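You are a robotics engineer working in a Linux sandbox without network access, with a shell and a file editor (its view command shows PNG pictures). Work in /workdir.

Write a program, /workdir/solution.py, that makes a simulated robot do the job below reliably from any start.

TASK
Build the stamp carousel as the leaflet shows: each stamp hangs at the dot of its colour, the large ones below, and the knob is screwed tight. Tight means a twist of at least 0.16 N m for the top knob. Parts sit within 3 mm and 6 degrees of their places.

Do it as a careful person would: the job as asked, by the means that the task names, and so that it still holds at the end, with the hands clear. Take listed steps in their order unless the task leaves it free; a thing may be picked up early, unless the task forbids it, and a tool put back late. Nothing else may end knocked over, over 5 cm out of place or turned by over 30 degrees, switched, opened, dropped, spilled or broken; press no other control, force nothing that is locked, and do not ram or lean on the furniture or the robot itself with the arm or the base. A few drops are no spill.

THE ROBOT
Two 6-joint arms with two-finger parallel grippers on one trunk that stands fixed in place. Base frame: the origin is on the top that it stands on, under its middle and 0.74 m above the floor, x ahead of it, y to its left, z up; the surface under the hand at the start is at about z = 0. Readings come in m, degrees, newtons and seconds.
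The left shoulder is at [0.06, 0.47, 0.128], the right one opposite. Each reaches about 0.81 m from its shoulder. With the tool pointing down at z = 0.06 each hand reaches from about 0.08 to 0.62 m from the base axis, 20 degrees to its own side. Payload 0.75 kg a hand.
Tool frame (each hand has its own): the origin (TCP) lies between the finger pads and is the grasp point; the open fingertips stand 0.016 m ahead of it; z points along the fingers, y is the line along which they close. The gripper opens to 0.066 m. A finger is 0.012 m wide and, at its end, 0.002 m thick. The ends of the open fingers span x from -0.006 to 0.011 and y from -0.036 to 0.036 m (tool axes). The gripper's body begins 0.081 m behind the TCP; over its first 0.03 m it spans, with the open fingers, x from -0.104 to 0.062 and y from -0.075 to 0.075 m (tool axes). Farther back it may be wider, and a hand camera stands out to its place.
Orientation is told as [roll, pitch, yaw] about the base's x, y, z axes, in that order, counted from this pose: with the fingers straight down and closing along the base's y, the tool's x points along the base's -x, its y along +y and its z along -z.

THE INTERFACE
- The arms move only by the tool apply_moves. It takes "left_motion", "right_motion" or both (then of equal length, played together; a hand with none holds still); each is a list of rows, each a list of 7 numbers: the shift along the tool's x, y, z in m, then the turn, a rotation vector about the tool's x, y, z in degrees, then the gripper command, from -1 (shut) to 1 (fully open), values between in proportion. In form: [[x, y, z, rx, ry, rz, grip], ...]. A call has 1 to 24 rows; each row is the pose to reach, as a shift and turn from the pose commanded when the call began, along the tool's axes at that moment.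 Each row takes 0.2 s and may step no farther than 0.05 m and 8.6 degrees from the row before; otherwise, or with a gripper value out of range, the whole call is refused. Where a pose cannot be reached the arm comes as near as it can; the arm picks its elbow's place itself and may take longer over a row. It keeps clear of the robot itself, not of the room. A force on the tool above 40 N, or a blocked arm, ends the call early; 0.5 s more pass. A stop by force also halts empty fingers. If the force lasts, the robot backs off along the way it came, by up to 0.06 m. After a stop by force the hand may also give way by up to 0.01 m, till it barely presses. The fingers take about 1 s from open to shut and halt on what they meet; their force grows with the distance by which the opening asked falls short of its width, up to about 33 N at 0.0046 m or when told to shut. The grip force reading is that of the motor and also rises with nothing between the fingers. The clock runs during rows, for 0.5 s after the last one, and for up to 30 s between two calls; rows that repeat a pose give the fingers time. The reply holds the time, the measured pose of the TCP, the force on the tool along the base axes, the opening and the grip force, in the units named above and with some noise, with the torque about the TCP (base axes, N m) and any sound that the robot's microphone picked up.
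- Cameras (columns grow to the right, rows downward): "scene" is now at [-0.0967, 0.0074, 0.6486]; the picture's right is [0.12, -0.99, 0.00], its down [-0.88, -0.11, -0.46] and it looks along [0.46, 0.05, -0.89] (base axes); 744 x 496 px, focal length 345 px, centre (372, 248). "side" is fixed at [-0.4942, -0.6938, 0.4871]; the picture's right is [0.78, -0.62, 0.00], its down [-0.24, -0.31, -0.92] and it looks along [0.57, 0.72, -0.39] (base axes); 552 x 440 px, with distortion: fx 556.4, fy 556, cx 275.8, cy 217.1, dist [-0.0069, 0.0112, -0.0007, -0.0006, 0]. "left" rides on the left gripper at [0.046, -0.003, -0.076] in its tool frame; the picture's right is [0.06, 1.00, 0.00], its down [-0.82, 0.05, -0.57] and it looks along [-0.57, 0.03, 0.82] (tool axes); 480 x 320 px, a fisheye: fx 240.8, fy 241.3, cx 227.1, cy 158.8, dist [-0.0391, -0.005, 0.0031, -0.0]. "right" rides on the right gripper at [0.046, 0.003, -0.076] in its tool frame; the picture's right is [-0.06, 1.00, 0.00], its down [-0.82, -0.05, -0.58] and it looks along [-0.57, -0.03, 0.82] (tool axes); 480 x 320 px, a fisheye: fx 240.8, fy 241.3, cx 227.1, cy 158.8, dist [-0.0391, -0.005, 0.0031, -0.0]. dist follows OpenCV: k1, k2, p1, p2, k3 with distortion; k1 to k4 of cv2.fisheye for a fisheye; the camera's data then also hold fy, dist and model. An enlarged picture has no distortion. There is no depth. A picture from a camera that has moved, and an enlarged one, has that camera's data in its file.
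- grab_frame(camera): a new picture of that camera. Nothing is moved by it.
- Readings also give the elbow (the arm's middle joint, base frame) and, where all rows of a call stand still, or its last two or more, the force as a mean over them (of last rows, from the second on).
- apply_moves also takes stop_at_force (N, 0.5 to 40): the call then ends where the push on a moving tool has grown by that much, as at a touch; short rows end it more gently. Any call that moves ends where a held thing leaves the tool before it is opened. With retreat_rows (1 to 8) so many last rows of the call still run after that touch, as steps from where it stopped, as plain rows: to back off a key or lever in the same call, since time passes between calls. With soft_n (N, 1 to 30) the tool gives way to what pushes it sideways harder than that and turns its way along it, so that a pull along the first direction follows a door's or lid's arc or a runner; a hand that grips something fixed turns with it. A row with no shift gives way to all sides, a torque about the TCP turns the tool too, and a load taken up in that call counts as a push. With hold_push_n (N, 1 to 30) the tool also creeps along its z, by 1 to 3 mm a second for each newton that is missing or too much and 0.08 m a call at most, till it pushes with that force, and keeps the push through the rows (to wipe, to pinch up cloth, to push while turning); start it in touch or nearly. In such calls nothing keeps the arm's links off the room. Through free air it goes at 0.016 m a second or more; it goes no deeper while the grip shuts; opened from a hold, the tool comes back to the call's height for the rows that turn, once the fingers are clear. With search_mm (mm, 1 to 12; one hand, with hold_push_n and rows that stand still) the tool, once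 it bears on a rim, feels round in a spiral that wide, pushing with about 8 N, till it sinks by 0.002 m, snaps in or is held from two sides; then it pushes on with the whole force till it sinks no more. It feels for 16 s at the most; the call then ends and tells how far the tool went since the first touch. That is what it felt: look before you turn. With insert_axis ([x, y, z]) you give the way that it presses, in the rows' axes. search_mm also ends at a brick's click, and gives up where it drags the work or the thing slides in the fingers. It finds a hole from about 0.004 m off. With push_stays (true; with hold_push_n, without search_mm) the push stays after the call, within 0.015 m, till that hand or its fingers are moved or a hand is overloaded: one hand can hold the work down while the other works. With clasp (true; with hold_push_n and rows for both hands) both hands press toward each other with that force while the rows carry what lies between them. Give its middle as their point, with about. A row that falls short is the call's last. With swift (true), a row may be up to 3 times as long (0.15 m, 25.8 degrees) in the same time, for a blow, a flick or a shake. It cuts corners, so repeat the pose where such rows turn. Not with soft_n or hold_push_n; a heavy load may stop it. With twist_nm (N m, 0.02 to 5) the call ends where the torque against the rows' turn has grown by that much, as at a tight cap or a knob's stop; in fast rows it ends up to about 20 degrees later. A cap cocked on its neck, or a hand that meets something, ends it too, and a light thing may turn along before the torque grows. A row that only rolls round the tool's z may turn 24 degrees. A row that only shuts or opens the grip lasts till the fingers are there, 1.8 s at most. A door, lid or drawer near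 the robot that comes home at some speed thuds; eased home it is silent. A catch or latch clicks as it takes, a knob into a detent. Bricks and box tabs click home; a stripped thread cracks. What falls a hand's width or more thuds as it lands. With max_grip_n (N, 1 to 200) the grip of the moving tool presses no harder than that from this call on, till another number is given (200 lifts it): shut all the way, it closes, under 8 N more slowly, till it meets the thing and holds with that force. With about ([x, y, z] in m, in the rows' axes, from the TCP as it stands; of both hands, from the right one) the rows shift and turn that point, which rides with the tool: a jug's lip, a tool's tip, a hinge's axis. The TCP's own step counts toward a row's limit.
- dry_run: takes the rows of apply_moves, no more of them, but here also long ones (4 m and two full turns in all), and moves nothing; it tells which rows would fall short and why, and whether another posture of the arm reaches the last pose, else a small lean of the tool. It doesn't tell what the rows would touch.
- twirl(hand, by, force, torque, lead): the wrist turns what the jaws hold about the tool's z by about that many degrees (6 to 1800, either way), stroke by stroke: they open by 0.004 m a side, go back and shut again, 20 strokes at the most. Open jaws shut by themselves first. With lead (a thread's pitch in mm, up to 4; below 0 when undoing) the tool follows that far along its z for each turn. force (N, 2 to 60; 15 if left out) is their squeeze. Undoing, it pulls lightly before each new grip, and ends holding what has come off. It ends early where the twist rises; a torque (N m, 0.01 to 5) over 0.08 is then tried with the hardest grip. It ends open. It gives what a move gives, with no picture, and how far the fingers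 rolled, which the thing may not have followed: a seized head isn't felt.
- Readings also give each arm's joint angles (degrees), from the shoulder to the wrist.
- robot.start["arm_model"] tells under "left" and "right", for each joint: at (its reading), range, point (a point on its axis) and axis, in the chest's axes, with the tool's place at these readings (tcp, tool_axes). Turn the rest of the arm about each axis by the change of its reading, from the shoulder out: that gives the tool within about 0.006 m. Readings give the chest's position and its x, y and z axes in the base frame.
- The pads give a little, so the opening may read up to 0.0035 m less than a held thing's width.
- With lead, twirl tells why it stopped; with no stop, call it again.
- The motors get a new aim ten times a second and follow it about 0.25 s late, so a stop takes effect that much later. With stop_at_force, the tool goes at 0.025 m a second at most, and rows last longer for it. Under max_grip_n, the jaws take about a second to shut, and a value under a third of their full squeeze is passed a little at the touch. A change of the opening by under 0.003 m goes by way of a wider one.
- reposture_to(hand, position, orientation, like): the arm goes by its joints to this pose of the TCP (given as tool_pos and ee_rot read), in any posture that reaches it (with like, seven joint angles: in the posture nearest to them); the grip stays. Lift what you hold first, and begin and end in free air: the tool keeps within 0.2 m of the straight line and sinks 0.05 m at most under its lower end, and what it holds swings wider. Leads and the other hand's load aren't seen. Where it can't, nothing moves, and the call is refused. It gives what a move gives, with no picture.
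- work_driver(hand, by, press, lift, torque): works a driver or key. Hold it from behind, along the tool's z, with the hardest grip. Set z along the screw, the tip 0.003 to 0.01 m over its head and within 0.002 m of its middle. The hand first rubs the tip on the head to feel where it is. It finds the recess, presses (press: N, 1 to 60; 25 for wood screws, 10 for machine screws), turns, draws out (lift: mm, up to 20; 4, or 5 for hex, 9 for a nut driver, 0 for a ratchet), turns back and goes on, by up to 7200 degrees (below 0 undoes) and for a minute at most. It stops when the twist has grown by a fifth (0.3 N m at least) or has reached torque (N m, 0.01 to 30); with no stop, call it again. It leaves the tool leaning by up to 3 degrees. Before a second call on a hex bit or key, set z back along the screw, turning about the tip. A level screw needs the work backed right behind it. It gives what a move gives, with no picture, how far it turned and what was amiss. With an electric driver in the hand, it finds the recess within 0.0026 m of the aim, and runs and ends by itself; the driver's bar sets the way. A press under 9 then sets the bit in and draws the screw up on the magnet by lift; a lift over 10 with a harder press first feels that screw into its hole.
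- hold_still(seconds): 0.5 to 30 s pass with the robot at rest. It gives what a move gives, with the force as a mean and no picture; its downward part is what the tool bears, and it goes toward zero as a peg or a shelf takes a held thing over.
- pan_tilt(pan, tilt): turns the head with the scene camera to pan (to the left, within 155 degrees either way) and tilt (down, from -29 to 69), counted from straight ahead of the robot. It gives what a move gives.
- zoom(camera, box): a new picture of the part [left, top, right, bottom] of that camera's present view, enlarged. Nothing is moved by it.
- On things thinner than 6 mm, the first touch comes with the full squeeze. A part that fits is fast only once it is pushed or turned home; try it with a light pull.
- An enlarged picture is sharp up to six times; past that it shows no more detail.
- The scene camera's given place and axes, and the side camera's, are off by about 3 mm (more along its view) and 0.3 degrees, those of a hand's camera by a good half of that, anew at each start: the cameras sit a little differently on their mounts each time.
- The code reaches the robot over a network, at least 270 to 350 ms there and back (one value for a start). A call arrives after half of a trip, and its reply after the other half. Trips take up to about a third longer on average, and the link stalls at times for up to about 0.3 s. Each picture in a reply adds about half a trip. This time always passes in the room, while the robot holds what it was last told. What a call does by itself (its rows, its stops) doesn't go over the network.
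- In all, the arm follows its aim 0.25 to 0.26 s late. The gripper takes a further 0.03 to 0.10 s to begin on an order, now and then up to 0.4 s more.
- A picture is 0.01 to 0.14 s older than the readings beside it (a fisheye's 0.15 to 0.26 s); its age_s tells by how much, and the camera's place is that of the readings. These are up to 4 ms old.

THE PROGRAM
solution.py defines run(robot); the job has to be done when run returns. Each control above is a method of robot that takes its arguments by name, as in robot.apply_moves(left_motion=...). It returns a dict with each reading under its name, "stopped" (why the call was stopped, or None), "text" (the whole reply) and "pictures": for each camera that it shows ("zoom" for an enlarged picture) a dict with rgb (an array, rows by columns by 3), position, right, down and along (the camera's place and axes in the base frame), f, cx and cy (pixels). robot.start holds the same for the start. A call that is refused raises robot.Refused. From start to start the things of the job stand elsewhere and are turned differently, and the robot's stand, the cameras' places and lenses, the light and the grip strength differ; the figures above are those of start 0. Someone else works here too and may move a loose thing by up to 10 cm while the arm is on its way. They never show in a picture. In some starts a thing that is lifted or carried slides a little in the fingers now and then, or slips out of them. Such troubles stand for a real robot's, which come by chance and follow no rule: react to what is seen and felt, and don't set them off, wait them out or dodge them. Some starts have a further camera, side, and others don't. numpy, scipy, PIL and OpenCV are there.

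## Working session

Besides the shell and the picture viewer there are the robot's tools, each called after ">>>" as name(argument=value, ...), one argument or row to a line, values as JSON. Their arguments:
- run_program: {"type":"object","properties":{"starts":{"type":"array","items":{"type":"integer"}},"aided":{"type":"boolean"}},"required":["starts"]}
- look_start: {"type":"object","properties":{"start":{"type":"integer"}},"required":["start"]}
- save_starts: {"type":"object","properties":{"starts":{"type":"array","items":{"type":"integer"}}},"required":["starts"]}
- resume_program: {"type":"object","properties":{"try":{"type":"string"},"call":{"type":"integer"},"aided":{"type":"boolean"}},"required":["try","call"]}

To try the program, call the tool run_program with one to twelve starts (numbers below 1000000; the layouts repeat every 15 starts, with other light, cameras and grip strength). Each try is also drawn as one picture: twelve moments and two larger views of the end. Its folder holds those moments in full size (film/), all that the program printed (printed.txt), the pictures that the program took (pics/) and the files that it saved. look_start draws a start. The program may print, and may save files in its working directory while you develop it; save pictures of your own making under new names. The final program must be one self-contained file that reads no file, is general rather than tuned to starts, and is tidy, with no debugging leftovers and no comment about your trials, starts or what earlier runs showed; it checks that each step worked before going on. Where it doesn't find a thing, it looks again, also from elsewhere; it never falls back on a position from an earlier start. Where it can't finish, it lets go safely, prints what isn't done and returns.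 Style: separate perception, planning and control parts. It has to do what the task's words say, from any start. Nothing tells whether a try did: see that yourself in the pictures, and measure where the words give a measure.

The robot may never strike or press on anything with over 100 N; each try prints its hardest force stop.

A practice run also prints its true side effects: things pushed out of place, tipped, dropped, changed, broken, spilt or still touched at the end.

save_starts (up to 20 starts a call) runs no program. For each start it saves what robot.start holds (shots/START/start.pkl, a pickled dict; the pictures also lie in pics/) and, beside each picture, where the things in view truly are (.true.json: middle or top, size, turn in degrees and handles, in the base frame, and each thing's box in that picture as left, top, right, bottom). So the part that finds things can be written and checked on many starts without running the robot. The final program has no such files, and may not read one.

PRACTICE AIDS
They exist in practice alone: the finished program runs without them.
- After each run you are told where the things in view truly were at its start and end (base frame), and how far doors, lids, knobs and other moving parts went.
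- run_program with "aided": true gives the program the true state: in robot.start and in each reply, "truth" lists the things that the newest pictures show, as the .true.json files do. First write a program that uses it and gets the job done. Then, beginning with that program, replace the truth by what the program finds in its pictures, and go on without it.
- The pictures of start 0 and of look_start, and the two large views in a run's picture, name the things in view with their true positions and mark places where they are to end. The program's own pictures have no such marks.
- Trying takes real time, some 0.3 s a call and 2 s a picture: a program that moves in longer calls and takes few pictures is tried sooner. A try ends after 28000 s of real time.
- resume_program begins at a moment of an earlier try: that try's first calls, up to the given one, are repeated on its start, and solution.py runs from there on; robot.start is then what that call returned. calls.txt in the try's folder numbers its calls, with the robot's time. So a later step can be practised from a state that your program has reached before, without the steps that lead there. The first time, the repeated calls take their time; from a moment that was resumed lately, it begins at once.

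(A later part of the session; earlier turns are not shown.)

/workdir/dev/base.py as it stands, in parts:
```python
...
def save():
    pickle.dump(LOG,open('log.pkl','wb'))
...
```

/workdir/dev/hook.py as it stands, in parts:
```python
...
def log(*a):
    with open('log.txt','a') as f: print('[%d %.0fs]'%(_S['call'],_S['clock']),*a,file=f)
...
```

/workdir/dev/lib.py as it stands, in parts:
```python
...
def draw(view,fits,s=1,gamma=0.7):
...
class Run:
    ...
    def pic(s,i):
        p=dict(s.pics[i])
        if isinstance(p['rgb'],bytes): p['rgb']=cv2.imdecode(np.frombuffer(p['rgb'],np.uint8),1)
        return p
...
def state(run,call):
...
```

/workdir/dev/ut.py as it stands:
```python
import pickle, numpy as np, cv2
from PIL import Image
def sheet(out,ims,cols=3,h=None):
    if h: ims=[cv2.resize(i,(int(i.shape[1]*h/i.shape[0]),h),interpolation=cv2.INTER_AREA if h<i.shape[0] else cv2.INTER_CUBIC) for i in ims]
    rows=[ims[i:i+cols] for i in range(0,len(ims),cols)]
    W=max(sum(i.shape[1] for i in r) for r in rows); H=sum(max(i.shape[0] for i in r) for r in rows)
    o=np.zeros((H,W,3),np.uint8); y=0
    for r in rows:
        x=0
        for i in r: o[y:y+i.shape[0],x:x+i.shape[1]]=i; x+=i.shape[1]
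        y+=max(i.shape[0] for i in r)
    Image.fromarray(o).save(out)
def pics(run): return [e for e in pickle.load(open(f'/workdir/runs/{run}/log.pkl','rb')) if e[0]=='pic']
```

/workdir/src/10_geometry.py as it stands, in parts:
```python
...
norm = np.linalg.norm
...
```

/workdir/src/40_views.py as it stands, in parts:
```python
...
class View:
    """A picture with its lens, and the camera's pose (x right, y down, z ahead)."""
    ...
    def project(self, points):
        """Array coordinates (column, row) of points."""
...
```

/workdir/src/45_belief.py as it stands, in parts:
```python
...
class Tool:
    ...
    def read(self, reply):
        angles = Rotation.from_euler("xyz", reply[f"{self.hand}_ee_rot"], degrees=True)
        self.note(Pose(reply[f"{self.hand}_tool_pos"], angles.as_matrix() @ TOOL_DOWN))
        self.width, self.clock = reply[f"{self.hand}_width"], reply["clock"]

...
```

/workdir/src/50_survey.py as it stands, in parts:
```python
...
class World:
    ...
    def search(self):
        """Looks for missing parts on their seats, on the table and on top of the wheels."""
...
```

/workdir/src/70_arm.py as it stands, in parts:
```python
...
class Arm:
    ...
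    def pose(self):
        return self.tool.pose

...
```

```bash
cd /workdir; cat src/50_survey.py
```

```text
# =============================================================================
# Perception: finding parts on the table
# =============================================================================


def likely_places(view, shape, stance, middle, reach, count):
    """The poses, shifted from stance to within reach of middle, that lie best on the edges."""
    pitch, cell = max(2 * MM, shape.size / 25 if shape.size < 0.2 else 4 * MM), 40
    cells = int(np.ceil(2 * reach / (pitch * cell)))
    ticks = (np.arange(cells * cell) - (cells * cell - 1) / 2) * pitch
    grid = flat(middle) + np.dstack([*np.meshgrid(ticks, ticks), np.zeros((len(ticks),) * 2)])
    blur = max(1.0, 0.6 * pitch * view.focal[0] / norm(middle - view.pose.p))
    field = cv2.GaussianBlur(view.ridges, (0, 0), blur) * blur * 2.5
    field[[0, -1]] = field[:, [0, -1]] = 0
    score = np.zeros(grid.shape[:2], np.float32)
    for row, column in itertools.product(range(0, len(ticks), cell), repeat=2):
        window = np.s_[row:row + cell, column:column + cell]
        centre = grid[window].mean((0, 1))
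        outline = Outline(view, [(shape, stance + centre)])
        if len(outline) < 30:
            continue
        chosen = np.linspace(0, len(outline) - 1, 60).astype(int)
        pixels = view.project(outline.points[chosen, None] + (grid[window] - centre).reshape(-1, 3))
        nx, ny = outline.normals[chosen].T
        match = np.einsum("nmk,kn->nm", sample(field, pixels), [nx * nx - ny * ny, 2 * nx * ny])
        score[window] = np.clip(match, 0, 0.8).mean(0).reshape(cell, cell)
    peaks = score >= cv2.dilate(score, np.ones((9, 9)))
    peaks &= (abs(grid - flat(middle)) < reach).all(2)
    return [(score[peaks][k], stance + grid[peaks][k]) for k in np.argsort(-score[peaks])[:count]]


class Part(Frame):
    """A thing of the job: lost, loose on the table, held by a hand, or fitted to its bearer."""

    def __init__(self, table, kind, bearer=None, colour=None):
        super().__init__(table, Pose(), np.zeros((6, 6)))
        self.kind, self.shape, self.bearer = kind, kind.shape, bearer
        self.colour = colour or kind.colours[0]
        self.name = f"{colour} {kind.name}" if colour else kind.name
        self.lost = True

    @property
    def loose(self):
        return not self.lost and isinstance(self.parent, Anchor)

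    @property
    def held(self):
        return isinstance(self.parent, Tool)

    @property
    def fitted(self):
        return self.parent is self.bearer

    @property
    def standing(self):
        return self.pose.tilt < 40 * DEG

    @property
    def middle(self):
        return self.pose(self.shape.middle)

    @property
    def skin(self):
        return self.pose(self.shape.skin)

    @property
    def handle(self):
        """The point by which it is gripped."""
        return self.pose(UP * self.kind.grip_height * MM)

    @property
    def seat(self):
        """The pose in which it is to be let go."""
        if isinstance(self.bearer, Wheel):
            return self.bearer.pose @ Pose(self.bearer.hook(self))
        return self.bearer.pose @ Pose(UP * self.kind.seat * MM)

    @property
    def misfit(self):
        """How far its handle is from where it is to be let go."""
        return self.handle - self.seat(UP * self.kind.grip_height * MM)

    def sway(self, shift, angle):
        """Covariance of a shift, and a turn about the handle."""
        carry = carry_twist(self.handle, self.pose.p)
        return carry @ spread(shift, angle) @ carry.T

    def turn_over(self):
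        """Counts the other end of a sleeve as its top."""
        self.local = self.local @ Pose(2 * self.shape.middle, turn([np.pi, 0, 0]))
        self.loosen(spread(1, 1))


class Wheel(Part):
    """A wheel with the stamps that belong on it; dots tells each slot's colour."""

    def __init__(self, table, kind, bearer, stamp_kind):
        super().__init__(table, kind, bearer)
        self.stamps = [Part(table, stamp_kind, self, colour) for colour in stamp_kind.colours]
        self.dots, self.dots_known = list(stamp_kind.colours), False
        self.plate = self.shape.pieces["plate"]
        self.crept = set()

    def slot(self, stamp):
        """The direction of a stamp's slot in the wheel's frame."""
        return heading(2 * np.pi * self.dots.index(stamp.colour) / len(self.dots))

    def hook(self, stamp):
        """Where a stamp hangs, in the wheel's frame."""
        return self.slot(stamp) * self.plate.seat + UP * (self.plate.thick - HEAD_BOTTOM)

    def holds(self, stamp):
        """Whether a stamp hangs straight at the end of its slot."""
        return (stamp.fitted and stamp not in self.crept and norm(stamp.misfit[:2]) < 2.3 * MM
                and abs(stamp.misfit[2]) < 3 * MM and stamp.local.tilt < 4.5 * DEG)

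    def spin(self, angle):
        self.local = self.local @ Pose(R=turn(UP * angle))
        self.loosen(spread(0, [0, 0, 2 * bool(angle)]))

    def read_dots(self, view, outline):
        """Learns the dots' colours; later, tells from them whether it has spun by whole slots."""
        count = len(self.dots)
        unlike = np.zeros((count, count))
        for k in range(count):
            rim = self.pose(self.shape.pieces[f"dot{k}"].points)
            if (outline.names == f"dot{k}").sum() >= 0.9 * len(rim):
                seen = view.paint(rim, rim.mean(0))
                unlike[k] = [colour_gap(seen, name) for name in self.dots]
        if not self.dots_known:
            self.dots = [self.dots[k] for k in linear_sum_assignment(unlike)[1]]
            self.dots_known = True
            return False
        costs = np.array([np.trace(np.roll(unlike, -k, axis=1)) for k in range(count)])
        spun = int(np.argmin(costs)) if costs.min() < costs[0] - 0.25 else 0
        self.spin(-2 * np.pi * spun / count)
        return spun > 0


class World:
    """Everything that is known about the robot's hands, its cameras and the parts."""

    TILE = 0.16
    TILES = [np.array([x, y, 0.0]) for x in (0.11, -0.03, 0.36)
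             for y in (0, -0.24, 0.24, -0.48, 0.48)]

    def __init__(self, robot):
        self.belief = Belief()
        self.table = table = Anchor(self.belief, Pose())
        self.tools = {hand: Tool(self.belief, robot.start, hand) for hand in ("left", "right")}
        self.cameras = {hand: Camera(robot, hand, tool, spread(2, 0.2))
                        for hand, tool in self.tools.items()}
        head = Anchor(self.belief, View(robot.start["pictures"]["scene"]).pose)
        self.overhead = Camera(robot, "scene", head, spread([3, 3, 6], 0.35))
        self.fixtures = list(MAST)
        self.foot, self.leaflet = Part(table, FOOT), Part(table, LEAFLET)
        self.short_sleeve, self.long_sleeve, self.knob = (
            Part(table, kind, self.foot) for kind in (SHORT_SLEEVE, LONG_SLEEVE, KNOB))
        self.large_wheel = Wheel(table, LARGE_WHEEL, self.foot, LARGE_STAMP)
        self.small_wheel = Wheel(table, SMALL_WHEEL, self.foot, SMALL_STAMP)
        self.wheels = [self.large_wheel, self.small_wheel]
        self.parts = [frame for frame in self.belief.frames if isinstance(frame, Part)]
        self.kit = [part for part in self.parts if part is not self.leaflet]
        self.searched = False

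    @property
    def clock(self):
        return max(tool.clock for tool in self.tools.values())

    def solids(self, without=()):
        """(shape, pose) of the fixtures, the hands and the parts whose place is known."""
        hands = [(hand_shape(tool.width), tool.pose) for tool in self.tools.values()
                 if tool not in without]
        return self.fixtures + hands + [(part.shape, part.pose) for part in self.parts
                                        if not part.lost and part not in without]

    def lose(self, part):
        part.place(self.table, part.pose, np.zeros((6, 6)))
        part.lost, self.searched = True, False

    @property
    def missing(self):
        return [part for part in self.kit if part.lost]

    # -- following parts that are roughly where they are expected

    def screens(self, view, middle, size, without=()):
        """The solids that may hide some of a ball in a view."""
        tool = view.camera.parent
        solids = self.solids([tool, *without])
        if isinstance(tool, Tool):
            solids.append((Fingers(tool.width), tool.pose))
        ray = middle - view.pose.p
        return [(shape, pose) for shape, pose in solids
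                for other in [pose(shape.middle) - view.pose.p]
                if norm(other) - shape.size < norm(ray) + size
                and norm(unit(other) - unit(ray)) < size / norm(ray) + shape.size / norm(other)]

    def relate(self, view, frames, origin, size):
        """How frames move against the camera with the state's errors, and the doubt of that."""
        slopes = np.mean([f.slopes(origin) for f in frames], axis=0) - view.camera.slopes(origin)
        ray = origin - view.pose.p
        doubt = slopes @ self.belief.cov @ slopes.T + spread(0.2, 0.4 * MM / size / DEG)
        doubt[:3, :3] += np.outer(ray, ray) * (0.3 * MM / size) ** 2
        return slopes, doubt

    def accept(self, view, frames, fit, size):
        """Takes a fit into the belief."""
        slopes, before = self.relate(view, frames, fit.guess.p, size)
        after = np.linalg.inv(np.linalg.inv(before) + fit.info)
        step = after @ np.linalg.solve(fit.cov, fit.step)
        self.belief.correct(slopes, step, before, after)
        view.pose = view.camera.pose

    def sight(self, view, *parts, slack=None, least=0.55):
        """Fits parts to a view as one group; the fit, or None if they don't show there.

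        slack is a further doubt about a single part, tried if it shows poorly where it should be.
        """
        guess = Pose(np.mean([part.pose.p for part in parts], axis=0))
        middle = np.mean([part.middle for part in parts], axis=0)
        size = max(norm(part.middle - middle) + part.shape.size for part in parts)
        things = [(part.shape, part.pose + -guess.p) for part in parts]
        screens = self.screens(view, middle, size, parts)
        doubt = self.relate(view, parts, guess.p, size)[1]
        fit = fit_pose(view, things, guess, doubt, screens)
        strained = fit.step @ np.linalg.solve(doubt, fit.step) > 20
        if slack is not None and (fit.share < 0.85 or strained):
            other = fit_pose(view, things, guess, doubt + slack, screens, tries=5)
            if other.share >= max(least, fit.share + (-0.02 if strained else 0.08)):
                parts[0].loosen(slack)
                fit = other
        if fit.share < least or fit.support < (15 if parts[0].held else 25):
            return None
        self.accept(view, parts, fit, size)
        return fit

    def match(self, view, part, pose, cov, without=()):
        """Fits a part near a pose in a view, without taking it into the belief."""
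        screens = self.screens(view, pose(part.shape.middle), part.shape.size, [part, *without])
        return fit_pose(view, [(part.shape, Pose())], pose, cov, screens, tries=1)

    def unseen(self, parts):
        """Those parts that the head should see at their places, and does not."""
        view = parts and self.overhead.view(np.vstack([part.skin for part in parts]), 0.01)
        fits = [self.match(view, part, part.pose, spread([2.5, 2.5, 2], 1)) for part in parts]
        return [part for part, fit in zip(parts, fits) if len(fit.outline) > 35 and fit.share < 0.6]

    def sight_wheel(self, view, wheel):
        """Follows a wheel on the post; whether it shows, turned about as expected."""
        wheel.loosen(spread(0.05, [0.4, 0.4, 1]))
        self.foot.loosen(spread([0.3, 0.3, 0], 0))
        fit = self.sight(view, wheel, slack=spread(0.1, [0.5, 0.5, 5]), least=0.5)
        return bool(fit) and not wheel.read_dots(view, fit.outline)

    def measure_creep(self, wheel):
        """Notes the stamps that have crept outwards in their slots while the wheel was turned."""
        view = self.overhead.view(wheel.skin, 0.015)
        self.sight_wheel(view, wheel)
        for stamp in filter(wheel.holds, wheel.stamps):
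            stamp.place(wheel, Pose(wheel.hook(stamp)), spread([2, 2, 0.1], 0.1))
            if self.sight(view, stamp) and stamp.misfit @ wheel.pose.R @ wheel.slot(stamp) > MM:
                wheel.crept.add(stamp)

    def review_carousel(self):
        """Finds the foot and the wheels on it again, after they may have been pushed or spun."""
        foot, view = self.foot, self.overhead.view(self.foot.skin, 0.04)
        foot.loosen(spread([1, 1, 0], 0))
        if not self.sight(view, foot, slack=spread([4, 4, 0], 0)):
            view = self.overhead.view(foot.skin, 0.12)
            self.sight(view, foot, *(part for part in self.kit if part.parent is foot),
                       slack=spread([40, 40, 0], 0), least=0.4)
        for wheel in reversed(self.wheels):
            if wheel.fitted:
                best = max((self.match(view, wheel, wheel.pose @ stance, spread(2, [1, 1, 2]),
                                       wheel.stamps) for stance in wheel.kind.stances),
                           key=lambda fit: fit.support)
                wheel.spin(best.pose.yaw - wheel.pose.yaw)
                wheel.read_dots(view, best.outline)
                self.sight_wheel(view, wheel)

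    def sight_fingers(self, hand):
        """Finds how a hand's camera sits from the fingers in its picture."""
        tool = self.tools[hand]
        fingers = Fingers(tool.width)
        view = self.cameras[hand].view(tool.pose(fingers.edges(None)[0]), 3 * MM)
        fit = fit_pose(view, [(fingers, Pose())], tool.pose,
                       self.relate(view, [tool], tool.pose.p, 1.0)[1])
        if fit.share > 0.6:
            self.accept(view, [tool], fit, 1.0)
        return fit.share > 0.6

    # -- finding parts that may be anywhere

    def find_leaflet(self, view):
        """Finds the leaflet roughly, so that the hands can keep off it."""
        score, pose = max((place for stance in LEAFLET.stances for place in likely_places(
            view, LEAFLET.shape, stance, np.array([0.36, 0, 0]), 0.24, 1)), key=lambda p: p[0])
        self.leaflet.place(self.table, pose, np.zeros((6, 6)))
        self.leaflet.lost = score < 0.36

    def search_table(self, undisturbed=False):
        """Looks over the table for the missing parts, tile by tile."""
        tiles = list(self.TILES)
        while tiles and self.missing:
            tiles.sort(key=lambda tile: 0 if undisturbed else norm(tile - self.missing[0].pose.p))
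            middle = tiles.pop(0) + UP * BOARD_TOP * (1 if undisturbed else 0.5)
            view = self.overhead.view(middle + UP * 0.022, self.TILE + 0.01)
            self.spot(view, self.missing, middle, self.TILE, undisturbed)

    def search(self):
        """Looks for missing parts on their seats, on the table and on top of the wheels."""
        self.searched = True
        for part in self.missing:
            if part.bearer and not part.bearer.lost and norm(part.misfit[:2]) < 0.1:
                self.spot(self.overhead.view(part.seat(part.shape.skin), 0.02), [part],
                          part.seat.p, 0.006, undisturbed=True)
                if not part.lost:
                    part.attach(part.bearer)
        self.search_table()
        for wheel in self.wheels:
            if wheel.fitted and self.missing:
                self.spot(self.overhead.view(wheel.skin, 0.03), self.missing,
                          wheel.pose(UP * wheel.plate.thick), wheel.plate.radius + 0.02)

    def spot(self, view, parts, middle, reach, undisturbed=False):
        """Finds lost parts that rest at the level of middle, and within reach of it, in a view.

        Undisturbed parts stand at just that level; others may lie, and be a little higher or lower.
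        """
        for toppled in (False,) if undisturbed else (False, True):
            finds = []
            for kind in dict.fromkeys(part.kind for part in parts if part.lost):
                alike = [part for part in parts if part.lost and part.kind is kind]
                level, give = (0, 0.3) if kind is FOOT else (middle[2], 0.5 if undisturbed else 5)
                stances = [s + UP * level for s in (kind.toppled if toppled else kind.stances)]
                cov = spread([100, 100, give], [0.4 * give, 0.4 * give, 10 * (len(stances) > 1)])
                finds += [(self.merit(view, part, fit), part, fit, cov)
                          for fit in self.fits(view, alike, stances, middle, reach, give)
                          for part in alike]
            for merit, part, fit, cov in sorted(finds, key=lambda find: -find[0]):
                if merit > 0.58 and part.lost and self.vacant(fit.pose(part.shape.skin)):
                    self.enter(view, part, fit, cov)

    def fits(self, view, alike, stances, middle, reach, give):
        """Fits of parts of one kind at their likeliest places in a view."""
        shape, count = alike[0].shape, len(alike) + 3 + len(stances) // 4
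        places = [place for stance in stances
                  for place in likely_places(view, shape, stance, middle, reach, 16)]
        places = (pose for score, pose in sorted(places, key=lambda place: -place[0])
                  if score > 0.27 and self.vacant(pose(shape.skin)))
        angle = min(2.5 * MM / shape.size / DEG, 5)
        cov = spread([1.5, 1.5, 2], np.maximum([angle / 3, angle / 3, angle], 0.7 * give))
        return [self.match(view, alike[0], pose, cov) for pose in itertools.islice(places, count)]

    def vacant(self, skin):
        """Whether a part with this surface would keep out of all that is known."""
        return gaps(skin, self.solids()).min() > -3.5 * MM

    @staticmethod
    def merit(view, part, fit):
        """How well a fit suits a part, by its edges and its colour."""
        whole = len(part.shape.edges(fit.pose.inv()(view.pose.p))[0])
        if fit.support < part.kind.least_shown * whole:
            return 0
        if part.colour is None:
            return fit.share
        rim = fit.outline.points[fit.outline.names == "body"]
        if len(rim) < 12:
            return 0
        seen = view.paint(rim, fit.pose(part.shape.pieces["body"].middle))
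        rivals = METALS if part.colour in METALS else part.kind.colours
        if min(rivals, key=partial(colour_gap, seen)) != part.colour:
            return 0
        return fit.share - colour_gap(seen, part.colour)

    def enter(self, view, part, fit, cov):
        """Takes a part as found."""
        part.place(self.table, fit.guess, cov)
        part.lost = False
        self.accept(view, [part], fit, part.shape.size)
        if isinstance(part, Wheel):
            part.read_dots(view, fit.outline)
```

```bash
cd /workdir; cat src/35_parts.py; cat src/40_views.py
```

```text
def dome(radius, z, flat_radius, top):
    return [(flat_radius + (radius - flat_radius) * np.cos(a), z + (top - z) * np.sin(a))
            for a in np.linspace(0, np.pi / 2, 5)]


def stamp_shape(head, base):
    return Shape(body=Lathe([(head - 0.7, 33), (head, 34), *dome(head, 47.6, head - 4.2, 52.1),
                             (0.1, 53)]),
                 neck=Lathe([(4, 13.8), (4, 33)]),
                 base=Lathe([(base, 3), (base, 10.8), (base - 1.4, 11.9), (4, 13.8)]),
                 sole=Lathe([(base - 1, 0), (base - 1, 3)]))


def sleeve_shape(length):
    return Shape(body=Lathe([(9.4, 0), (9.9, 0.5), (9.9, length - 0.5), (9.4, length)]),
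                 bore=ring(5.15, length))


def wheel_shape(radius, slots, seat, dot_circle, dot):
    dots = {f"dot{k}": ring(dot, 4, dot_circle * heading(2 * np.pi * k / slots), 1.6)
            for k in range(slots)}
    return Shape(plate=Plate(radius, slots, seat, 4, 4.55, 5.3, 6.75),
                 hub=Lathe([(9.75, 4), (9.75, 20)]), bore=ring(5.15, 20), **dots)


def leaflet_shape():
    """The sheet, known by its lower edge, its plan view and its drawings of the foot."""
    angles = np.linspace(0, 2 * np.pi, 25)
    drawn = (49.5, -100.5, 34, 34), (204, 152, 13.5, 21), (204, 50.5, 13.5, 21)
    ovals = [np.c_[x + a * np.cos(angles), y + b * np.sin(angles), 0 * angles]
             for x, y, a, b in drawn]
    points, ways = zip(polyline([(4, -210, 0), (4, 210, 0)], 9), *(polyline(o, 4) for o in ovals))
    return Shape(sheet=Box((0, -212, -40), (305, 212, -1)),
                 drawing=Curve(np.vstack(points), np.vstack(ways)))


def hand_shape(width):
    """The gripper at an opening, in the tool's frame."""
    pieces = dict(rail=Box((-30, -75, -115), (30, 75, -72)),
                  wrist=Box((-35, -35, -200), (35, 35, -115)),
                  camera=Box((30, -22, -120), (62, 22, -70)),
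                  bracket=Box((-75, -23, -140), (-30, 23, -112)),
                  bracket_end=Box((-104, -23, -135), (-75, 23, -96)))
    for side, (tip, root) in itertools.product((1, -1), itertools.pairwise(range(0, 90, 11))):
        pieces[f"finger {side} {tip}"] = Box(
            (-0.36 * root, side * (width / 2 / MM + 0.1 * tip), 16 - root),
            (7.5 + 0.2 * root, side * (width / 2 / MM + 0.44 * root), 16 - tip))
    return Shape(**pieces)


def upright(*yaws):
    return [Pose(R=turn(UP * yaw * DEG)) for yaw in yaws or (0,)]


def lying(height, dip, span=360):
    """Stances of a round part on its side: its origin at height mm, its top dip degrees down."""
    return [yaw @ Pose(UP * height * MM, turn([0, (90 + dip) * DEG, 0]))
            for yaw in upright(*range(0, span, 12))]


PAINTS = {"red": (0.82, 0.22, 0.2), "orange": (1.0, 0.55, 0.2), "yellow": (1.0, 0.86, 0.24),
          "green": (0.27, 0.6, 0.25), "teal": (0.25, 0.78, 0.76), "blue": (0.22, 0.38, 0.8),
          "purple": (0.52, 0.31, 0.71), "pink": (0.98, 0.6, 0.74), "white": (1.0, 1.0, 1.0),
          "brass": (0.66, 0.47, 0.19), "silver": (0.67, 0.59, 0.47)}
METALS = ("brass", "silver")


@dataclass(eq=False)
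class Kind:
    """A sort of part. Lengths in mm, leans of the fingers in degrees."""

    name: str
    shape: Shape
    stances: list
    toppled: list = ()
    colours: tuple = (None,)
    seat: float = 0
    grip_height: float = 0
    grip_width: float = 0
    leans: tuple = ()
    pinch: tuple = (2.4, 0, 10.5)
    reversible: bool = False
    least_shown: float = 0.35

    @property
    def pad(self):
        """The point of the tool at which the part's handle is held."""
        return np.array(self.pinch) * MM


LARGE_STAMP = Kind("large stamp", stamp_shape(11.55, 16), upright(), lying(17.3, 7.1),
                   ("red", "orange", "yellow", "green", "teal", "blue", "purple", "pink"),
                   seat=40.5, grip_height=43.5, grip_width=22.8, leans=(10, 0, -12))
SMALL_STAMP = Kind("small stamp", stamp_shape(8.55, 10), upright(), lying(10.5, 2.5),
                   ("white", "red", "yellow", "green", "blue"),
                   seat=118.5, grip_height=43.5, grip_width=16.8, leans=(10, 0, -12))
SHORT_SLEEVE = Kind("short sleeve", sleeve_shape(48), upright(), lying(9.9, 0, 180), ("brass",),
                    seat=22, grip_height=38, grip_width=19.8, leans=(32,),
                    reversible=True, least_shown=0.6)
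LONG_SLEEVE = Kind("long sleeve", sleeve_shape(58), upright(), lying(9.9, 0, 180), ("silver",),
                   seat=90, grip_height=44, grip_width=19.8, leans=(28,),
                   reversible=True, least_shown=0.6)
LARGE_WHEEL = Kind("large wheel", wheel_shape(82, 8, 66.75, 46.2, 7.55), upright(*range(0, 45, 3)),
                   seat=70, grip_height=14, grip_width=19.5, leans=(25, 20))
SMALL_WHEEL = Kind("small wheel", wheel_shape(50, 5, 37.75, 23.2, 5.55), upright(*range(0, 72, 6)),
                   seat=148, grip_height=14, grip_width=19.5, leans=(20,))
KNOB = Kind("knob",
            Shape(stem=Lathe([(8.4, 0), (8.9, 0.5), (8.9, 13.4)]),
                  body=Lathe([(9.4, 13.4), (13.8, 17.5), *dome(13.8, 26.1, 10.6, 30.4),
                              (0.1, 31)])),
            upright(), lying(13.8, 0) + lying(8.6, -15.6), ("brass",),
            seat=174, grip_height=23, grip_width=27.6, leans=(0, 12, -10, 20),
            pinch=(0, 0, 3))
FOOT = Kind("foot",
            Shape(disc=Lathe([(62, 0), (62, 7.6), (60.5, 9.1), (40, 14), (16, 18)], 3),
                  collar=Lathe([(16, 18), (14, 22)], 2),
                  post=Lathe([(5, 22), (5, 168), (4, 169)], 2),
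                  thread=Lathe([(4, 169), (4, 180), (3, 181)], 0.6),
                  tip=ring(3, 181, pitch=0.6)),
            upright())
LEAFLET = Kind("leaflet", leaflet_shape(),
               [yaw @ Pose(R=turn([0, -59.5 * DEG, 0])) for yaw in upright(*range(-14, 15, 2))])
POST_TOP = 181 * MM
BOARD_TOP = 8 * MM
HEAD_BOTTOM = 33 * MM
PEG = Shape(peg=Lathe([(4.5, 0), (4.5, 10)]))
MAST = [(Shape(base=Lathe([(53, 0), (53, 50)]), joint=Lathe([(48, 50), (48, 108)])), Pose()),
        (Shape(pole=Lathe([(22, 0), (22, 400)])), Pose([0, 0, 0.1], turn([0, -16 * DEG, 0])))]


class Fingers:
    """Both fingers at an opening, in the tool's frame, as their hand's camera sees them."""

    CORNERS = np.array([(-22.3, 5.79, -42), (-1.42, -0.05, 15.67), (6.07, 0, 15.71),
                        (8.36, 1.45, 16), (16, 18.26, -22)])
    middle, size = np.zeros(3), 0.2

    def __init__(self, width):
        self.sides = [(self.CORNERS + [0, width / 2 / MM, 0]) * [1, side, 1] for side in (1, -1)]

    def edges(self, eye):
        lines = [polyline(part, 1.5) for c in self.sides for part in (c[:3], c[3:])]
        points = np.vstack([line[0] for line in lines])
        return points, np.vstack([line[1] for line in lines]), np.full(len(points), "finger")

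    def hides(self, points, eye):
        hidden = np.zeros(len(points), bool)
        for corners in self.sides:
            c = corners * MM - eye
            walls = unit(np.cross(c[[0, 1, 3]], c[[1, 2, 4]]))
            walls *= np.sign(walls @ (c[0] + c[4]))[:, None]
            hidden |= (unit(points - eye) @ walls.T > -0.012).all(1)
        return hidden & ((np.abs(points[:, 1]) > self.sides[0][2, 1] * MM - 2 * MM)
                         | (points[:, 2] > 0.01) | (points[:, 0] < 0))


# =============================================================================
# Perception: pictures, and fitting shapes to their edges
# =============================================================================


class View:
    """A picture with its lens, and the camera's pose (x right, y down, z ahead)."""

    def __init__(self, picture, camera=None):
        self.camera = camera
        self.rgb = np.ascontiguousarray(picture["rgb"], np.uint8)
        self.size = np.array(self.rgb.shape[1::-1])
        self.focal = np.array([picture["f"], picture.get("fy", picture["f"])])
        self.centre = np.array([picture["cx"], picture["cy"]])
        self.fisheye = picture["dist"] if picture.get("model") == "fisheye" else None
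        axes = np.c_[picture["right"], picture["down"], picture["along"]]
        self.pose = Pose(picture["position"], Rotation.from_matrix(axes).as_matrix())
        self._tones = self._ridges = None

    def project(self, points):
        """Array coordinates (column, row) of points."""
        q = (np.asarray(points) - self.pose.p) @ self.pose.R
        if self.fisheye is None:
            plane = q[..., :2] / np.maximum(q[..., 2:], 1e-4)
        else:
            angle = np.arctan2(norm(q[..., :2], axis=-1, keepdims=True), q[..., 2:])
            plane = unit(q[..., :2]) * angle * np.polyval([*self.fisheye[::-1], 1], angle ** 2)
        return plane * self.focal + self.centre - 0.5

    def shows(self, pixels, border=3):
        return ((pixels > border) & (pixels < self.size - 1 - border)).all(-1)

    def paint(self, rim, centre):
        """The median colour somewhat inside the points of a rim, against the camera's white."""
        pixels = self.project(centre + 0.7 * (rim - centre))
        return np.median(sample(self.rgb, pixels), axis=0) / self.camera.white

    @property
    def tones(self):
        """The picture in Lab, with colour weighted up against shading."""
        if self._tones is None:
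            lab = cv2.cvtColor(self.rgb.astype(np.float32) / 255, cv2.COLOR_RGB2Lab)
            self._tones = cv2.GaussianBlur(lab * np.float32([1, 1.4, 1.4]), (0, 0), 0.8)
        return self._tones

    @property
    def ridges(self):
        """Thin edges as a field of doubled angles, of nearly equal weight, weak or strong."""
        if self._ridges is None:
            soft = cv2.GaussianBlur(self.tones, (0, 0), 0.8)
            gx, gy = (cv2.Sobel(soft, cv2.CV_32F, *d, scale=1 / 8) for d in ((1, 0), (0, 1)))
            xx, xy, yy = (gx * gx).sum(2), (gx * gy).sum(2), (gy * gy).sum(2)
            power = xx + yy
            angle = 0.5 * np.arctan2(2 * xy, xx - yy)
            u, v = np.meshgrid(*(np.arange(n, dtype=np.float32) for n in self.size))
            beside = [cv2.remap(power, u + k * np.cos(angle), v + k * np.sin(angle),
                                cv2.INTER_LINEAR) for k in (-1, 1, -3, 3)]
            crest = (power >= beside[0]) & (power >= beside[1])
            weight = crest / (power + beside[2] + beside[3] + 0.4)
            self._ridges = np.dstack([(xx - yy) * weight, 2 * xy * weight]).astype(np.float32)
        return self._ridges


def sample(image, pixels):
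    """Image values at an array of (column, row) positions."""
    pixels = np.asarray(pixels, np.float32)
    grid = pixels.reshape(len(pixels), -1, 2)
    values = cv2.remap(image, grid, None, cv2.INTER_LINEAR, borderMode=cv2.BORDER_REPLICATE)
    return values.reshape(pixels.shape[:-1] + image.shape[2:])


def colour_gap(seen, name):
    """How unlike a named paint a colour is, allowing for shade and for some sheen."""
    seen, paint = ((c - np.mean(c)) / max(np.max(c), 0.05) for c in (seen, np.array(PAINTS[name])))
    strength = np.clip(seen @ paint / max(paint @ paint, 1e-9), 0.7, 1.15)
    return norm(seen - strength * paint)


class Outline:
    """The edges that things should show in a view: points, pixels and normals in the picture.

    Things and screens are (shape, pose); screens only hide.
    """

    def __init__(self, view, things, screens=()):
        points, ways, names, owners = [], [], [], []
        for k, (shape, pose) in enumerate(things):
            p, w, n = shape.edges(pose.inv()(view.pose.p))
            points.append(pose(p))
            ways.append(w @ pose.R.T)
            names.append(n)
            owners.append(np.full(len(p), k))
        points, ways, owners = np.vstack(points), np.vstack(ways), np.concatenate(owners)
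        keep = np.flatnonzero(view.shows(view.project(points)))
        for k, (shape, pose) in enumerate([*things, *screens]):
            others = keep[owners[keep] != k]
            if len(others):
                back = pose.inv()
                keep = np.setdiff1d(keep, others[shape.hides(back(points[others]),
                                                             back(view.pose.p))])
        self.points, self.owners = points[keep], owners[keep]
        self.names = np.concatenate(names)[keep]
        self.pixels = view.project(self.points)
        self.ways = unit(view.project(self.points + 1e-4 * ways[keep]) - self.pixels)
        self.normals = self.ways[:, ::-1] * [-1, 1]

    def __len__(self):
        return len(self.points)

    def best_shifts(self, field, reach, blur, count):
        """(score, shift in pixels) of the shifts that lay this outline best on a field of edges."""
        stride = max(1, int(blur * 0.8))
        n = int(reach / stride) + 1
        pad = n * stride
        field = cv2.copyMakeBorder(field, pad, pad, pad, pad, cv2.BORDER_CONSTANT)
        score = np.zeros((2 * n + 1, 2 * n + 1), np.float32)
        chosen = np.linspace(0, len(self) - 1, min(len(self), 300)).astype(int)
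        for (u, v), (nx, ny) in zip(np.rint(self.pixels[chosen]).astype(int), self.normals[chosen]):
            window = field[v:v + 2 * pad + 1:stride, u:u + 2 * pad + 1:stride]
            score += np.maximum(window @ np.float32([nx * nx - ny * ny, 2 * nx * ny]), 0)
        shifts = np.dstack(np.meshgrid(*[np.arange(-n, n + 1) * stride] * 2))
        score *= np.maximum(1 - 0.2 * (norm(shifts, axis=2) / pad) ** 2, 0)
        peaks = score >= cv2.dilate(score, np.ones((5, 5)))
        return [(score[peaks][k], shifts[peaks][k]) for k in np.argsort(-score[peaks])[:count]]

    def offsets(self, view, reach):
        """For each point the distance along its normal to the likeliest edge, and its weight."""
        steps = np.arange(-int(reach) - 3, int(reach) + 4)
        across = self.pixels[:, None] + steps[:, None] * self.normals[:, None]
        lanes = [sample(view.tones, across + k * self.ways[:, None]) for k in (-1.3, 0, 1.3)]
        mean = sum(lanes) / 3
        slope = norm(mean[:, 2:] - mean[:, :-2], axis=2) / 2
        askew = norm(lanes[2] - lanes[0], axis=2)[:, 2:-2] / 2.6
        left, mid, right = slope[:, :-2], slope[:, 1:-1], slope[:, 2:]
        bend = np.maximum(2 * mid - left - right, 1e-6)
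        place = steps[2:-2] + np.clip(0.5 * (right - left) / bend, -0.5, 0.5)
        crest = (mid >= left) & (mid >= right) & (askew < 0.5 * mid + 0.1)
        sure = crest * mid ** 2 / (mid ** 2 + 0.7) * bend / (bend + 0.15)
        best = np.argmax(sure * mid ** 0.25 * np.exp(-(place / reach) ** 2), axis=1)
        rows = np.arange(len(best))
        return place[rows, best], sure[rows, best]


class Fit:
    """A pose found from edges: its covariance, and the share of the outline that was seen."""

    def __init__(self, guess, cov, outline, step=(0,) * 6, info=None, hits=()):
        self.guess, self.step, self.pose = guess, np.array(step), guess.moved(np.array(step))
        self.cov, self.info, self.outline = cov, info, outline
        self.support = float(np.sum(hits))
        self.share = self.support / len(hits) if self.support else 0.0


def pixel_slopes(view, points, origin):
    """How the pixels of points move with a shift and a turn about origin: (n, 2, 6)."""
    base = view.project(points)
    by_shift = np.stack([(view.project(points + 1e-5 * e) - base) / 1e-5 for e in np.eye(3)], 2)
    return np.concatenate([by_shift, np.cross((points - origin)[:, None], by_shift)], 2)


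def fit_pose(view, things, guess, cov, screens=(), tries=3):
    """Finds the pose of a frame from the edges of things that are fixed in it.

    guess and cov are what is known beforehand; things are placed in that frame, screens outside.
    """
    prior = np.linalg.inv(cov)

    def outline_at(step):
        pose = guess.moved(step)
        return Outline(view, [(shape, pose @ local) for shape, local in things], screens)

    def refine(step, reach):
        while len(outline := outline_at(step)) >= 10:
            offset, sure = outline.offsets(view, reach)
            rows = np.einsum("ni,nij->nj", outline.normals,
                             pixel_slopes(view, outline.points, guess.p + step[:3]))
            change = np.zeros(6)
            for width in (0.7 * reach, 0.45 * reach, 0.3 * reach, 0.3 * reach):
                miss = offset - rows @ change
                weight = sure / (1 + (miss / width) ** 2) ** 2
                weighted = rows.T * weight / max(1, weight.sum() / 25) / (0.4 * reach) ** 2
                info = weighted @ rows
                change += np.linalg.solve(info + prior, weighted @ miss - prior @ (step + change))
            step = step + change
            if reach <= 2:
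                hits = (np.abs(offset - rows @ change) < 1.3) * np.minimum(1, 2 * sure)
                return Fit(guess, np.linalg.inv(info + prior), outline, step, info, hits)
            reach = max(2, reach * 0.72)
        return Fit(guess, cov, outline)

    outline = outline_at(np.zeros(6))
    if len(outline) < 10:
        return Fit(guess, cov, outline)

    # The doubt splits into a shift of the whole outline and warps of it. All shifts are tried,
    # at several amounts of the largest warp.
    slopes = pixel_slopes(view, outline.points, guess.p)
    whole = slopes.mean(0)
    doubt = whole @ cov @ whole.T + np.eye(2)
    gain = cov @ whole.T @ np.linalg.inv(doubt)
    root = np.linalg.cholesky(cov - gain @ whole @ cov)
    rows = np.einsum("ni,nij->nj", outline.normals, slopes)
    _, warps, ways = np.linalg.svd(rows @ root / np.sqrt(len(rows)), full_matrices=False)
    count = min(int(warps[0] / 2), 6)
    warp = norm([warps[0] / (count + 1), *warps[1:]])
    reach, blur = min(3 * np.sqrt(norm(doubt, 2)), 160), np.clip(0.7 * warp, 1.5, 4)
    field = cv2.GaussianBlur(view.ridges, (0, 0), blur)
    starts = []
    for k in range(-count, count + 1):
        step = root @ ways[0] * 2.5 * k / (count + 0.5)
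        starts += [(score * (1 - step @ prior @ step / 100), step + gain @ shift)
                   for score, shift in outline_at(step).best_shifts(field, reach, blur, tries)]
    starts.sort(key=lambda start: -start[0])
    fits = [refine(step, np.clip(3 * warp, 5, 16)) for score, step in starts[:tries + count // 2]
            if score >= 0.7 * starts[0][0]]
    return max(fits, key=lambda fit: fit.support / (1 + fit.step @ prior @ fit.step / 100))


def box_round(view, points, margin, aspect):
    """The box of a whole picture that shows points with margin metres round them."""
    points = np.atleast_2d(points)
    pixels = view.project(points) + 0.5
    pad = margin * view.focal[0] / norm(points - view.pose.p, axis=1, keepdims=True)
    low, high = (np.clip(p, 0, view.size) for p in ((pixels - pad).min(0), (pixels + pad).max(0)))
    half = np.array([aspect, 1]) * np.clip(((high - low) / [aspect, 1]).max() / 2,
                                           view.size[1] / 12, view.size[1] / 2)
    middle = np.clip((low + high) / 2, half, view.size - half)
    return [int(round(x)) for x in (*(middle - half), *(middle + half))]
```

```bash
cd /workdir; cat dev/lib.py; for s in 2 3 12 4 6 8; do echo "--- $s"; grep -n -E "INJECT|slipped|== |nowhere" runs/033_start$s/log.txt | tail -9 | cut -c1-160; done
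```

```text
import sys,glob,pickle
sys.path.insert(0,'/workdir/dev')
for _f in sorted(glob.glob('/workdir/src/*.py')): exec(compile(open(_f).read(),_f,'exec'))
from ut import *
np.set_printoptions(suppress=True,linewidth=200,precision=2)
def draw(view,fits,s=1,gamma=0.7):
    im=(255*(view.rgb/255.)**gamma).astype(np.uint8)
    im=cv2.resize(im,None,fx=s,fy=s,interpolation=cv2.INTER_CUBIC)
    for f in fits if isinstance(fits,list) else [fits]:
        o=f.outline if isinstance(f,Fit) else f
        if o is None: continue
        off,sure=o.offsets(view,2) if len(o) else (np.zeros(0),)*2; h=(abs(off)<1.3)*np.minimum(1,2*sure)
        for (u,v),k in zip((o.pixels+.5)*s-.5,h):
            cv2.circle(im,(int(round(u*16)),int(round(v*16))),10,(0,255,0) if k>.5 else (255,0,0),-1,cv2.LINE_AA,4)
    return im
def _un(x):
    if isinstance(x,dict):
        k=x.get('_')
        if k=='Pose': return Pose(x['p'],x['R'])
        if k=='Shape': return hand_shape(x['w']) if 'w' in x else PEG if x['n']=='PEG' else MAST[int(x['n'][4:])][0] if x['n'].startswith('MAST') else globals().get(x['n']).shape
        if k=='Fingers': return Fingers(x['w'])
        if k=='obj':
            o=object.__new__(globals()[x['c']]); o.__dict__.update(_un(x['d'])); return o
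        return {a:_un(b) for a,b in x.items()}
    if isinstance(x,(list,tuple)): return type(x)(_un(y) for y in x)
    return x
class Run:
    def __init__(s,name):
        s.dir=sorted(glob.glob(f'/workdir/runs/*{name}'))[-1]; s.pics={}; s.fits={}; s.calls={}; s.moves=[]; s.other=[]; s.kw={}
        with open(s.dir+'/rec.pkl','rb') as f:
            while True:
                try: e=pickle.load(f)
                except Exception: break
                if e[0]=='start': s.start=e[1]; s.pics.update({'s'+k:p for k,p in e[1].get('pictures',{}).items()})
                elif e[0]=='pic': s.pics[e[1]]=e[3]; s.kw[e[1]]=e[2]
                elif e[0]=='fit': s.fits[e[1]]=e[2:]
                elif e[0]=='call': s.calls[e[1]]=e[2:]
                elif e[0]=='move': s.moves.append(_un(e[1:]))
                else: s.other.append(_un(e))
    def pic(s,i):
        p=dict(s.pics[i])
        if isinstance(p['rgb'],bytes): p['rgb']=cv2.imdecode(np.frombuffer(p['rgb'],np.uint8),1)
        return p
    def fit(s,n):
        i,vp,things,guess,cov,screens,pose,share,a,k=_un(s.fits[n])
        v=View(s.pic(i)); v.pose=vp
        return v,things,guess,cov,screens,pose
    def overlay(s,n,scale=1,refit=False):
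        v,things,guess,cov,screens,pose=s.fit(n)
        if refit: pose=fit_pose(v,things,guess,cov,screens).pose
        o=Outline(v,[(a,pose@b,*c) for a,b,*c in things],screens)
        if len(o):
            off,sure=o.offsets(v,2); f=Fit(pose,cov,o,np.zeros(6),None,(abs(off)<1.3)*np.minimum(1,2*sure))
        else: f=Fit(pose,cov,o)
        im=draw(v,f,scale)
        if v.size[0]==480: im=im[::-1,::-1].copy()
        cv2.putText(im,'%d @%s %.2f'%(n,s.fits[n][0],f.share),(3,16),0,.55,(0,255,255),2); return im
def state(run,call):
    import io,zlib
    class U(pickle.Unpickler):
        def persistent_load(s,x): return None if 'robot' in x else eval(x)
    r=run if isinstance(run,Run) else Run(run)
    e=[e for e in r.other if e[0]=='state' and e[1]==call][0]
    j=U(io.BytesIO(zlib.decompress(e[2]))).load()
    for t in j.world.tools.values(): t.__dict__.setdefault('barred',[])
    return j
--- 2
159:[147 282s] SETBACK the large wheel is nowhere to be seen
160:[147 282s] == recover
166:[151 288s] == thread large wheel
206:[206 415s] SETBACK the large wheel is nowhere to be seen
207:[206 415s] == recover
213:[210 423s] == thread large wheel
253:[265 547s] SETBACK the large wheel is nowhere to be seen
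254:[265 547s] == finish
261:[270 554s] == end
--- 3
145:[131 360s] SETBACK the large wheel is nowhere to be seen
146:[131 360s] == recover
154:[151 368s] == thread large wheel
181:[191 606s] SETBACK the large wheel is nowhere to be seen
182:[191 606s] == recover
188:[195 616s] == thread large wheel
216:[235 762s] SETBACK the large wheel is nowhere to be seen
217:[235 762s] == finish
226:[241 769s] == end
--- 12
154:[137 257s] SETBACK the large wheel is nowhere to be seen
155:[137 257s] == recover
161:[141 264s] == thread large wheel
194:[187 366s] SETBACK the large wheel is nowhere to be seen
195:[187 366s] == recover
201:[191 374s] == thread large wheel
234:[237 481s] SETBACK the large wheel is nowhere to be seen
235:[237 481s] == finish
242:[242 488s] == end
--- 4
582:[381 657s] SETBACK the small wheel is nowhere to be seen
583:[381 657s] == recover
592:[385 664s] == thread small wheel
632:[437 791s] SETBACK the small wheel is nowhere to be seen
633:[437 791s] == recover
642:[442 802s] == thread small wheel
682:[494 928s] SETBACK the small wheel is nowhere to be seen
683:[494 928s] == finish
693:[500 938s] == end
--- 6
577:[389 649s] SETBACK the small wheel is nowhere to be seen
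578:[389 649s] == recover
587:[393 656s] == thread small wheel
620:[439 771s] SETBACK the small wheel is nowhere to be seen
621:[439 771s] == recover
630:[443 778s] == thread small wheel
663:[489 891s] SETBACK the small wheel is nowhere to be seen
664:[489 891s] == finish
673:[494 899s] == end
--- 8
603:[412 713s] SETBACK the small wheel is nowhere to be seen
604:[412 713s] == recover
612:[416 720s] == thread small wheel
658:[474 868s] SETBACK the small wheel is nowhere to be seen
659:[474 868s] == recover
667:[478 875s] == thread small wheel
712:[536 1019s] SETBACK the small wheel is nowhere to be seen
713:[536 1019s] == finish
722:[541 1027s] == end
```

```bash
cd /workdir/dev; cat > t26.py <<'E'
from lib import *
import re,time
from PIL import Image
ims=[]
CASES=(('033_start2','large'),('033_start3','large'),('033_start12','large'),('019_start35','large'),('028_start6','large'),('033_start4','small'),('033_start6','small'),('033_start8','small'),('019_start36','small'),('028_start8','small'))
for n,nm in CASES:
    R=Run(n); L=open(R.dir+'/log.txt').read()
    c=int(re.search(r'the %s wheel slipped.*?\[(\d+) \d+s\] == recover'%nm,L,re.S)[1]); j=state(R,c); w=j.world; part=getattr(w,nm+'_wheel')
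    ks=[k for k in R.kw if k>c and R.kw[k]['camera']=='scene'][:60]
    T=[t for k in ks for t in R.calls[k][2]['truth'] if nm+' wheel' in t['name']][-1]; ctr=np.array(T['centre'])
    def mk(k):
        v=View(R.pic(k),w.overhead); v.pose=w.overhead.pose; return v
    v=min((mk(k) for k in ks[::-1] if R.pic(k)['f']<1500),key=lambda v:norm(v.project(ctr)-v.size/2))
    print(n,np.round(ctr*1e3),T['tilt'],T.get('turn'),[ (x['name'],x['centre']) for k in ks[-1:] for x in R.calls[k][2]['truth'] if 'sleeve' in x['name']])
    im=draw(v,[]); u=v.project(ctr); rr=int(.13*v.focal[0]/norm(ctr-v.pose.p)); ims.append(cv2.resize(cv2.getRectSubPix(im,(2*rr,2*rr),tuple(map(float,u))),(380,380)))
Image.fromarray(np.vstack([np.hstack(ims[:5]),np.hstack(ims[5:])])).save('/workdir/pics/a.png')
E
python3 t26.py
```

```text
033_start2 [199. 202.  26.] 6 None [('short sleeve', [0.16, -0.04, 0.046]), ('long sleeve', [0.126, 0.146, 0.037])]
033_start3 [160. 215.  54.] 27 None [('short sleeve', [0.131, 0.017, 0.046]), ('long sleeve', [0.15, 0.16, 0.037])]
033_start12 [207. 160.  44.] 25 None [('short sleeve', [0.147, -0.023, 0.046]), ('long sleeve', [0.127, 0.169, 0.037])]
019_start35 [214. 189.  44.] 25 None [('short sleeve', [0.139, 0.009, 0.046]), ('long sleeve', [0.14, 0.163, 0.037])]
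028_start6 [159. 239.  25.] 5 None [('short sleeve', [0.145, -0.037, 0.046]), ('long sleeve', [0.136, 0.142, 0.037])]
033_start4 [ 30. 123.  10.] 180 None [('short sleeve', [0.149, 0.024, 0.046]), ('long sleeve', [0.149, 0.024, 0.119])]
033_start6 [70. 70. 10.] 0 None [('short sleeve', [0.145, -0.037, 0.046]), ('long sleeve', [0.144, -0.038, 0.119])]
033_start8 [ 65. 129.  18.] 180 None [('short sleeve', [0.173, 0.015, 0.046]), ('long sleeve', [0.174, 0.015, 0.119])]
019_start36 [ 25. 145.  23.] 10 None [('short sleeve', [0.145, -0.037, 0.046]), ('long sleeve', [0.145, -0.037, 0.119])]
028_start8 [178.  86.  89.] 180 None [('short sleeve', [0.18, 0.026, 0.046]), ('long sleeve', [0.18, 0.026, 0.119])]
```

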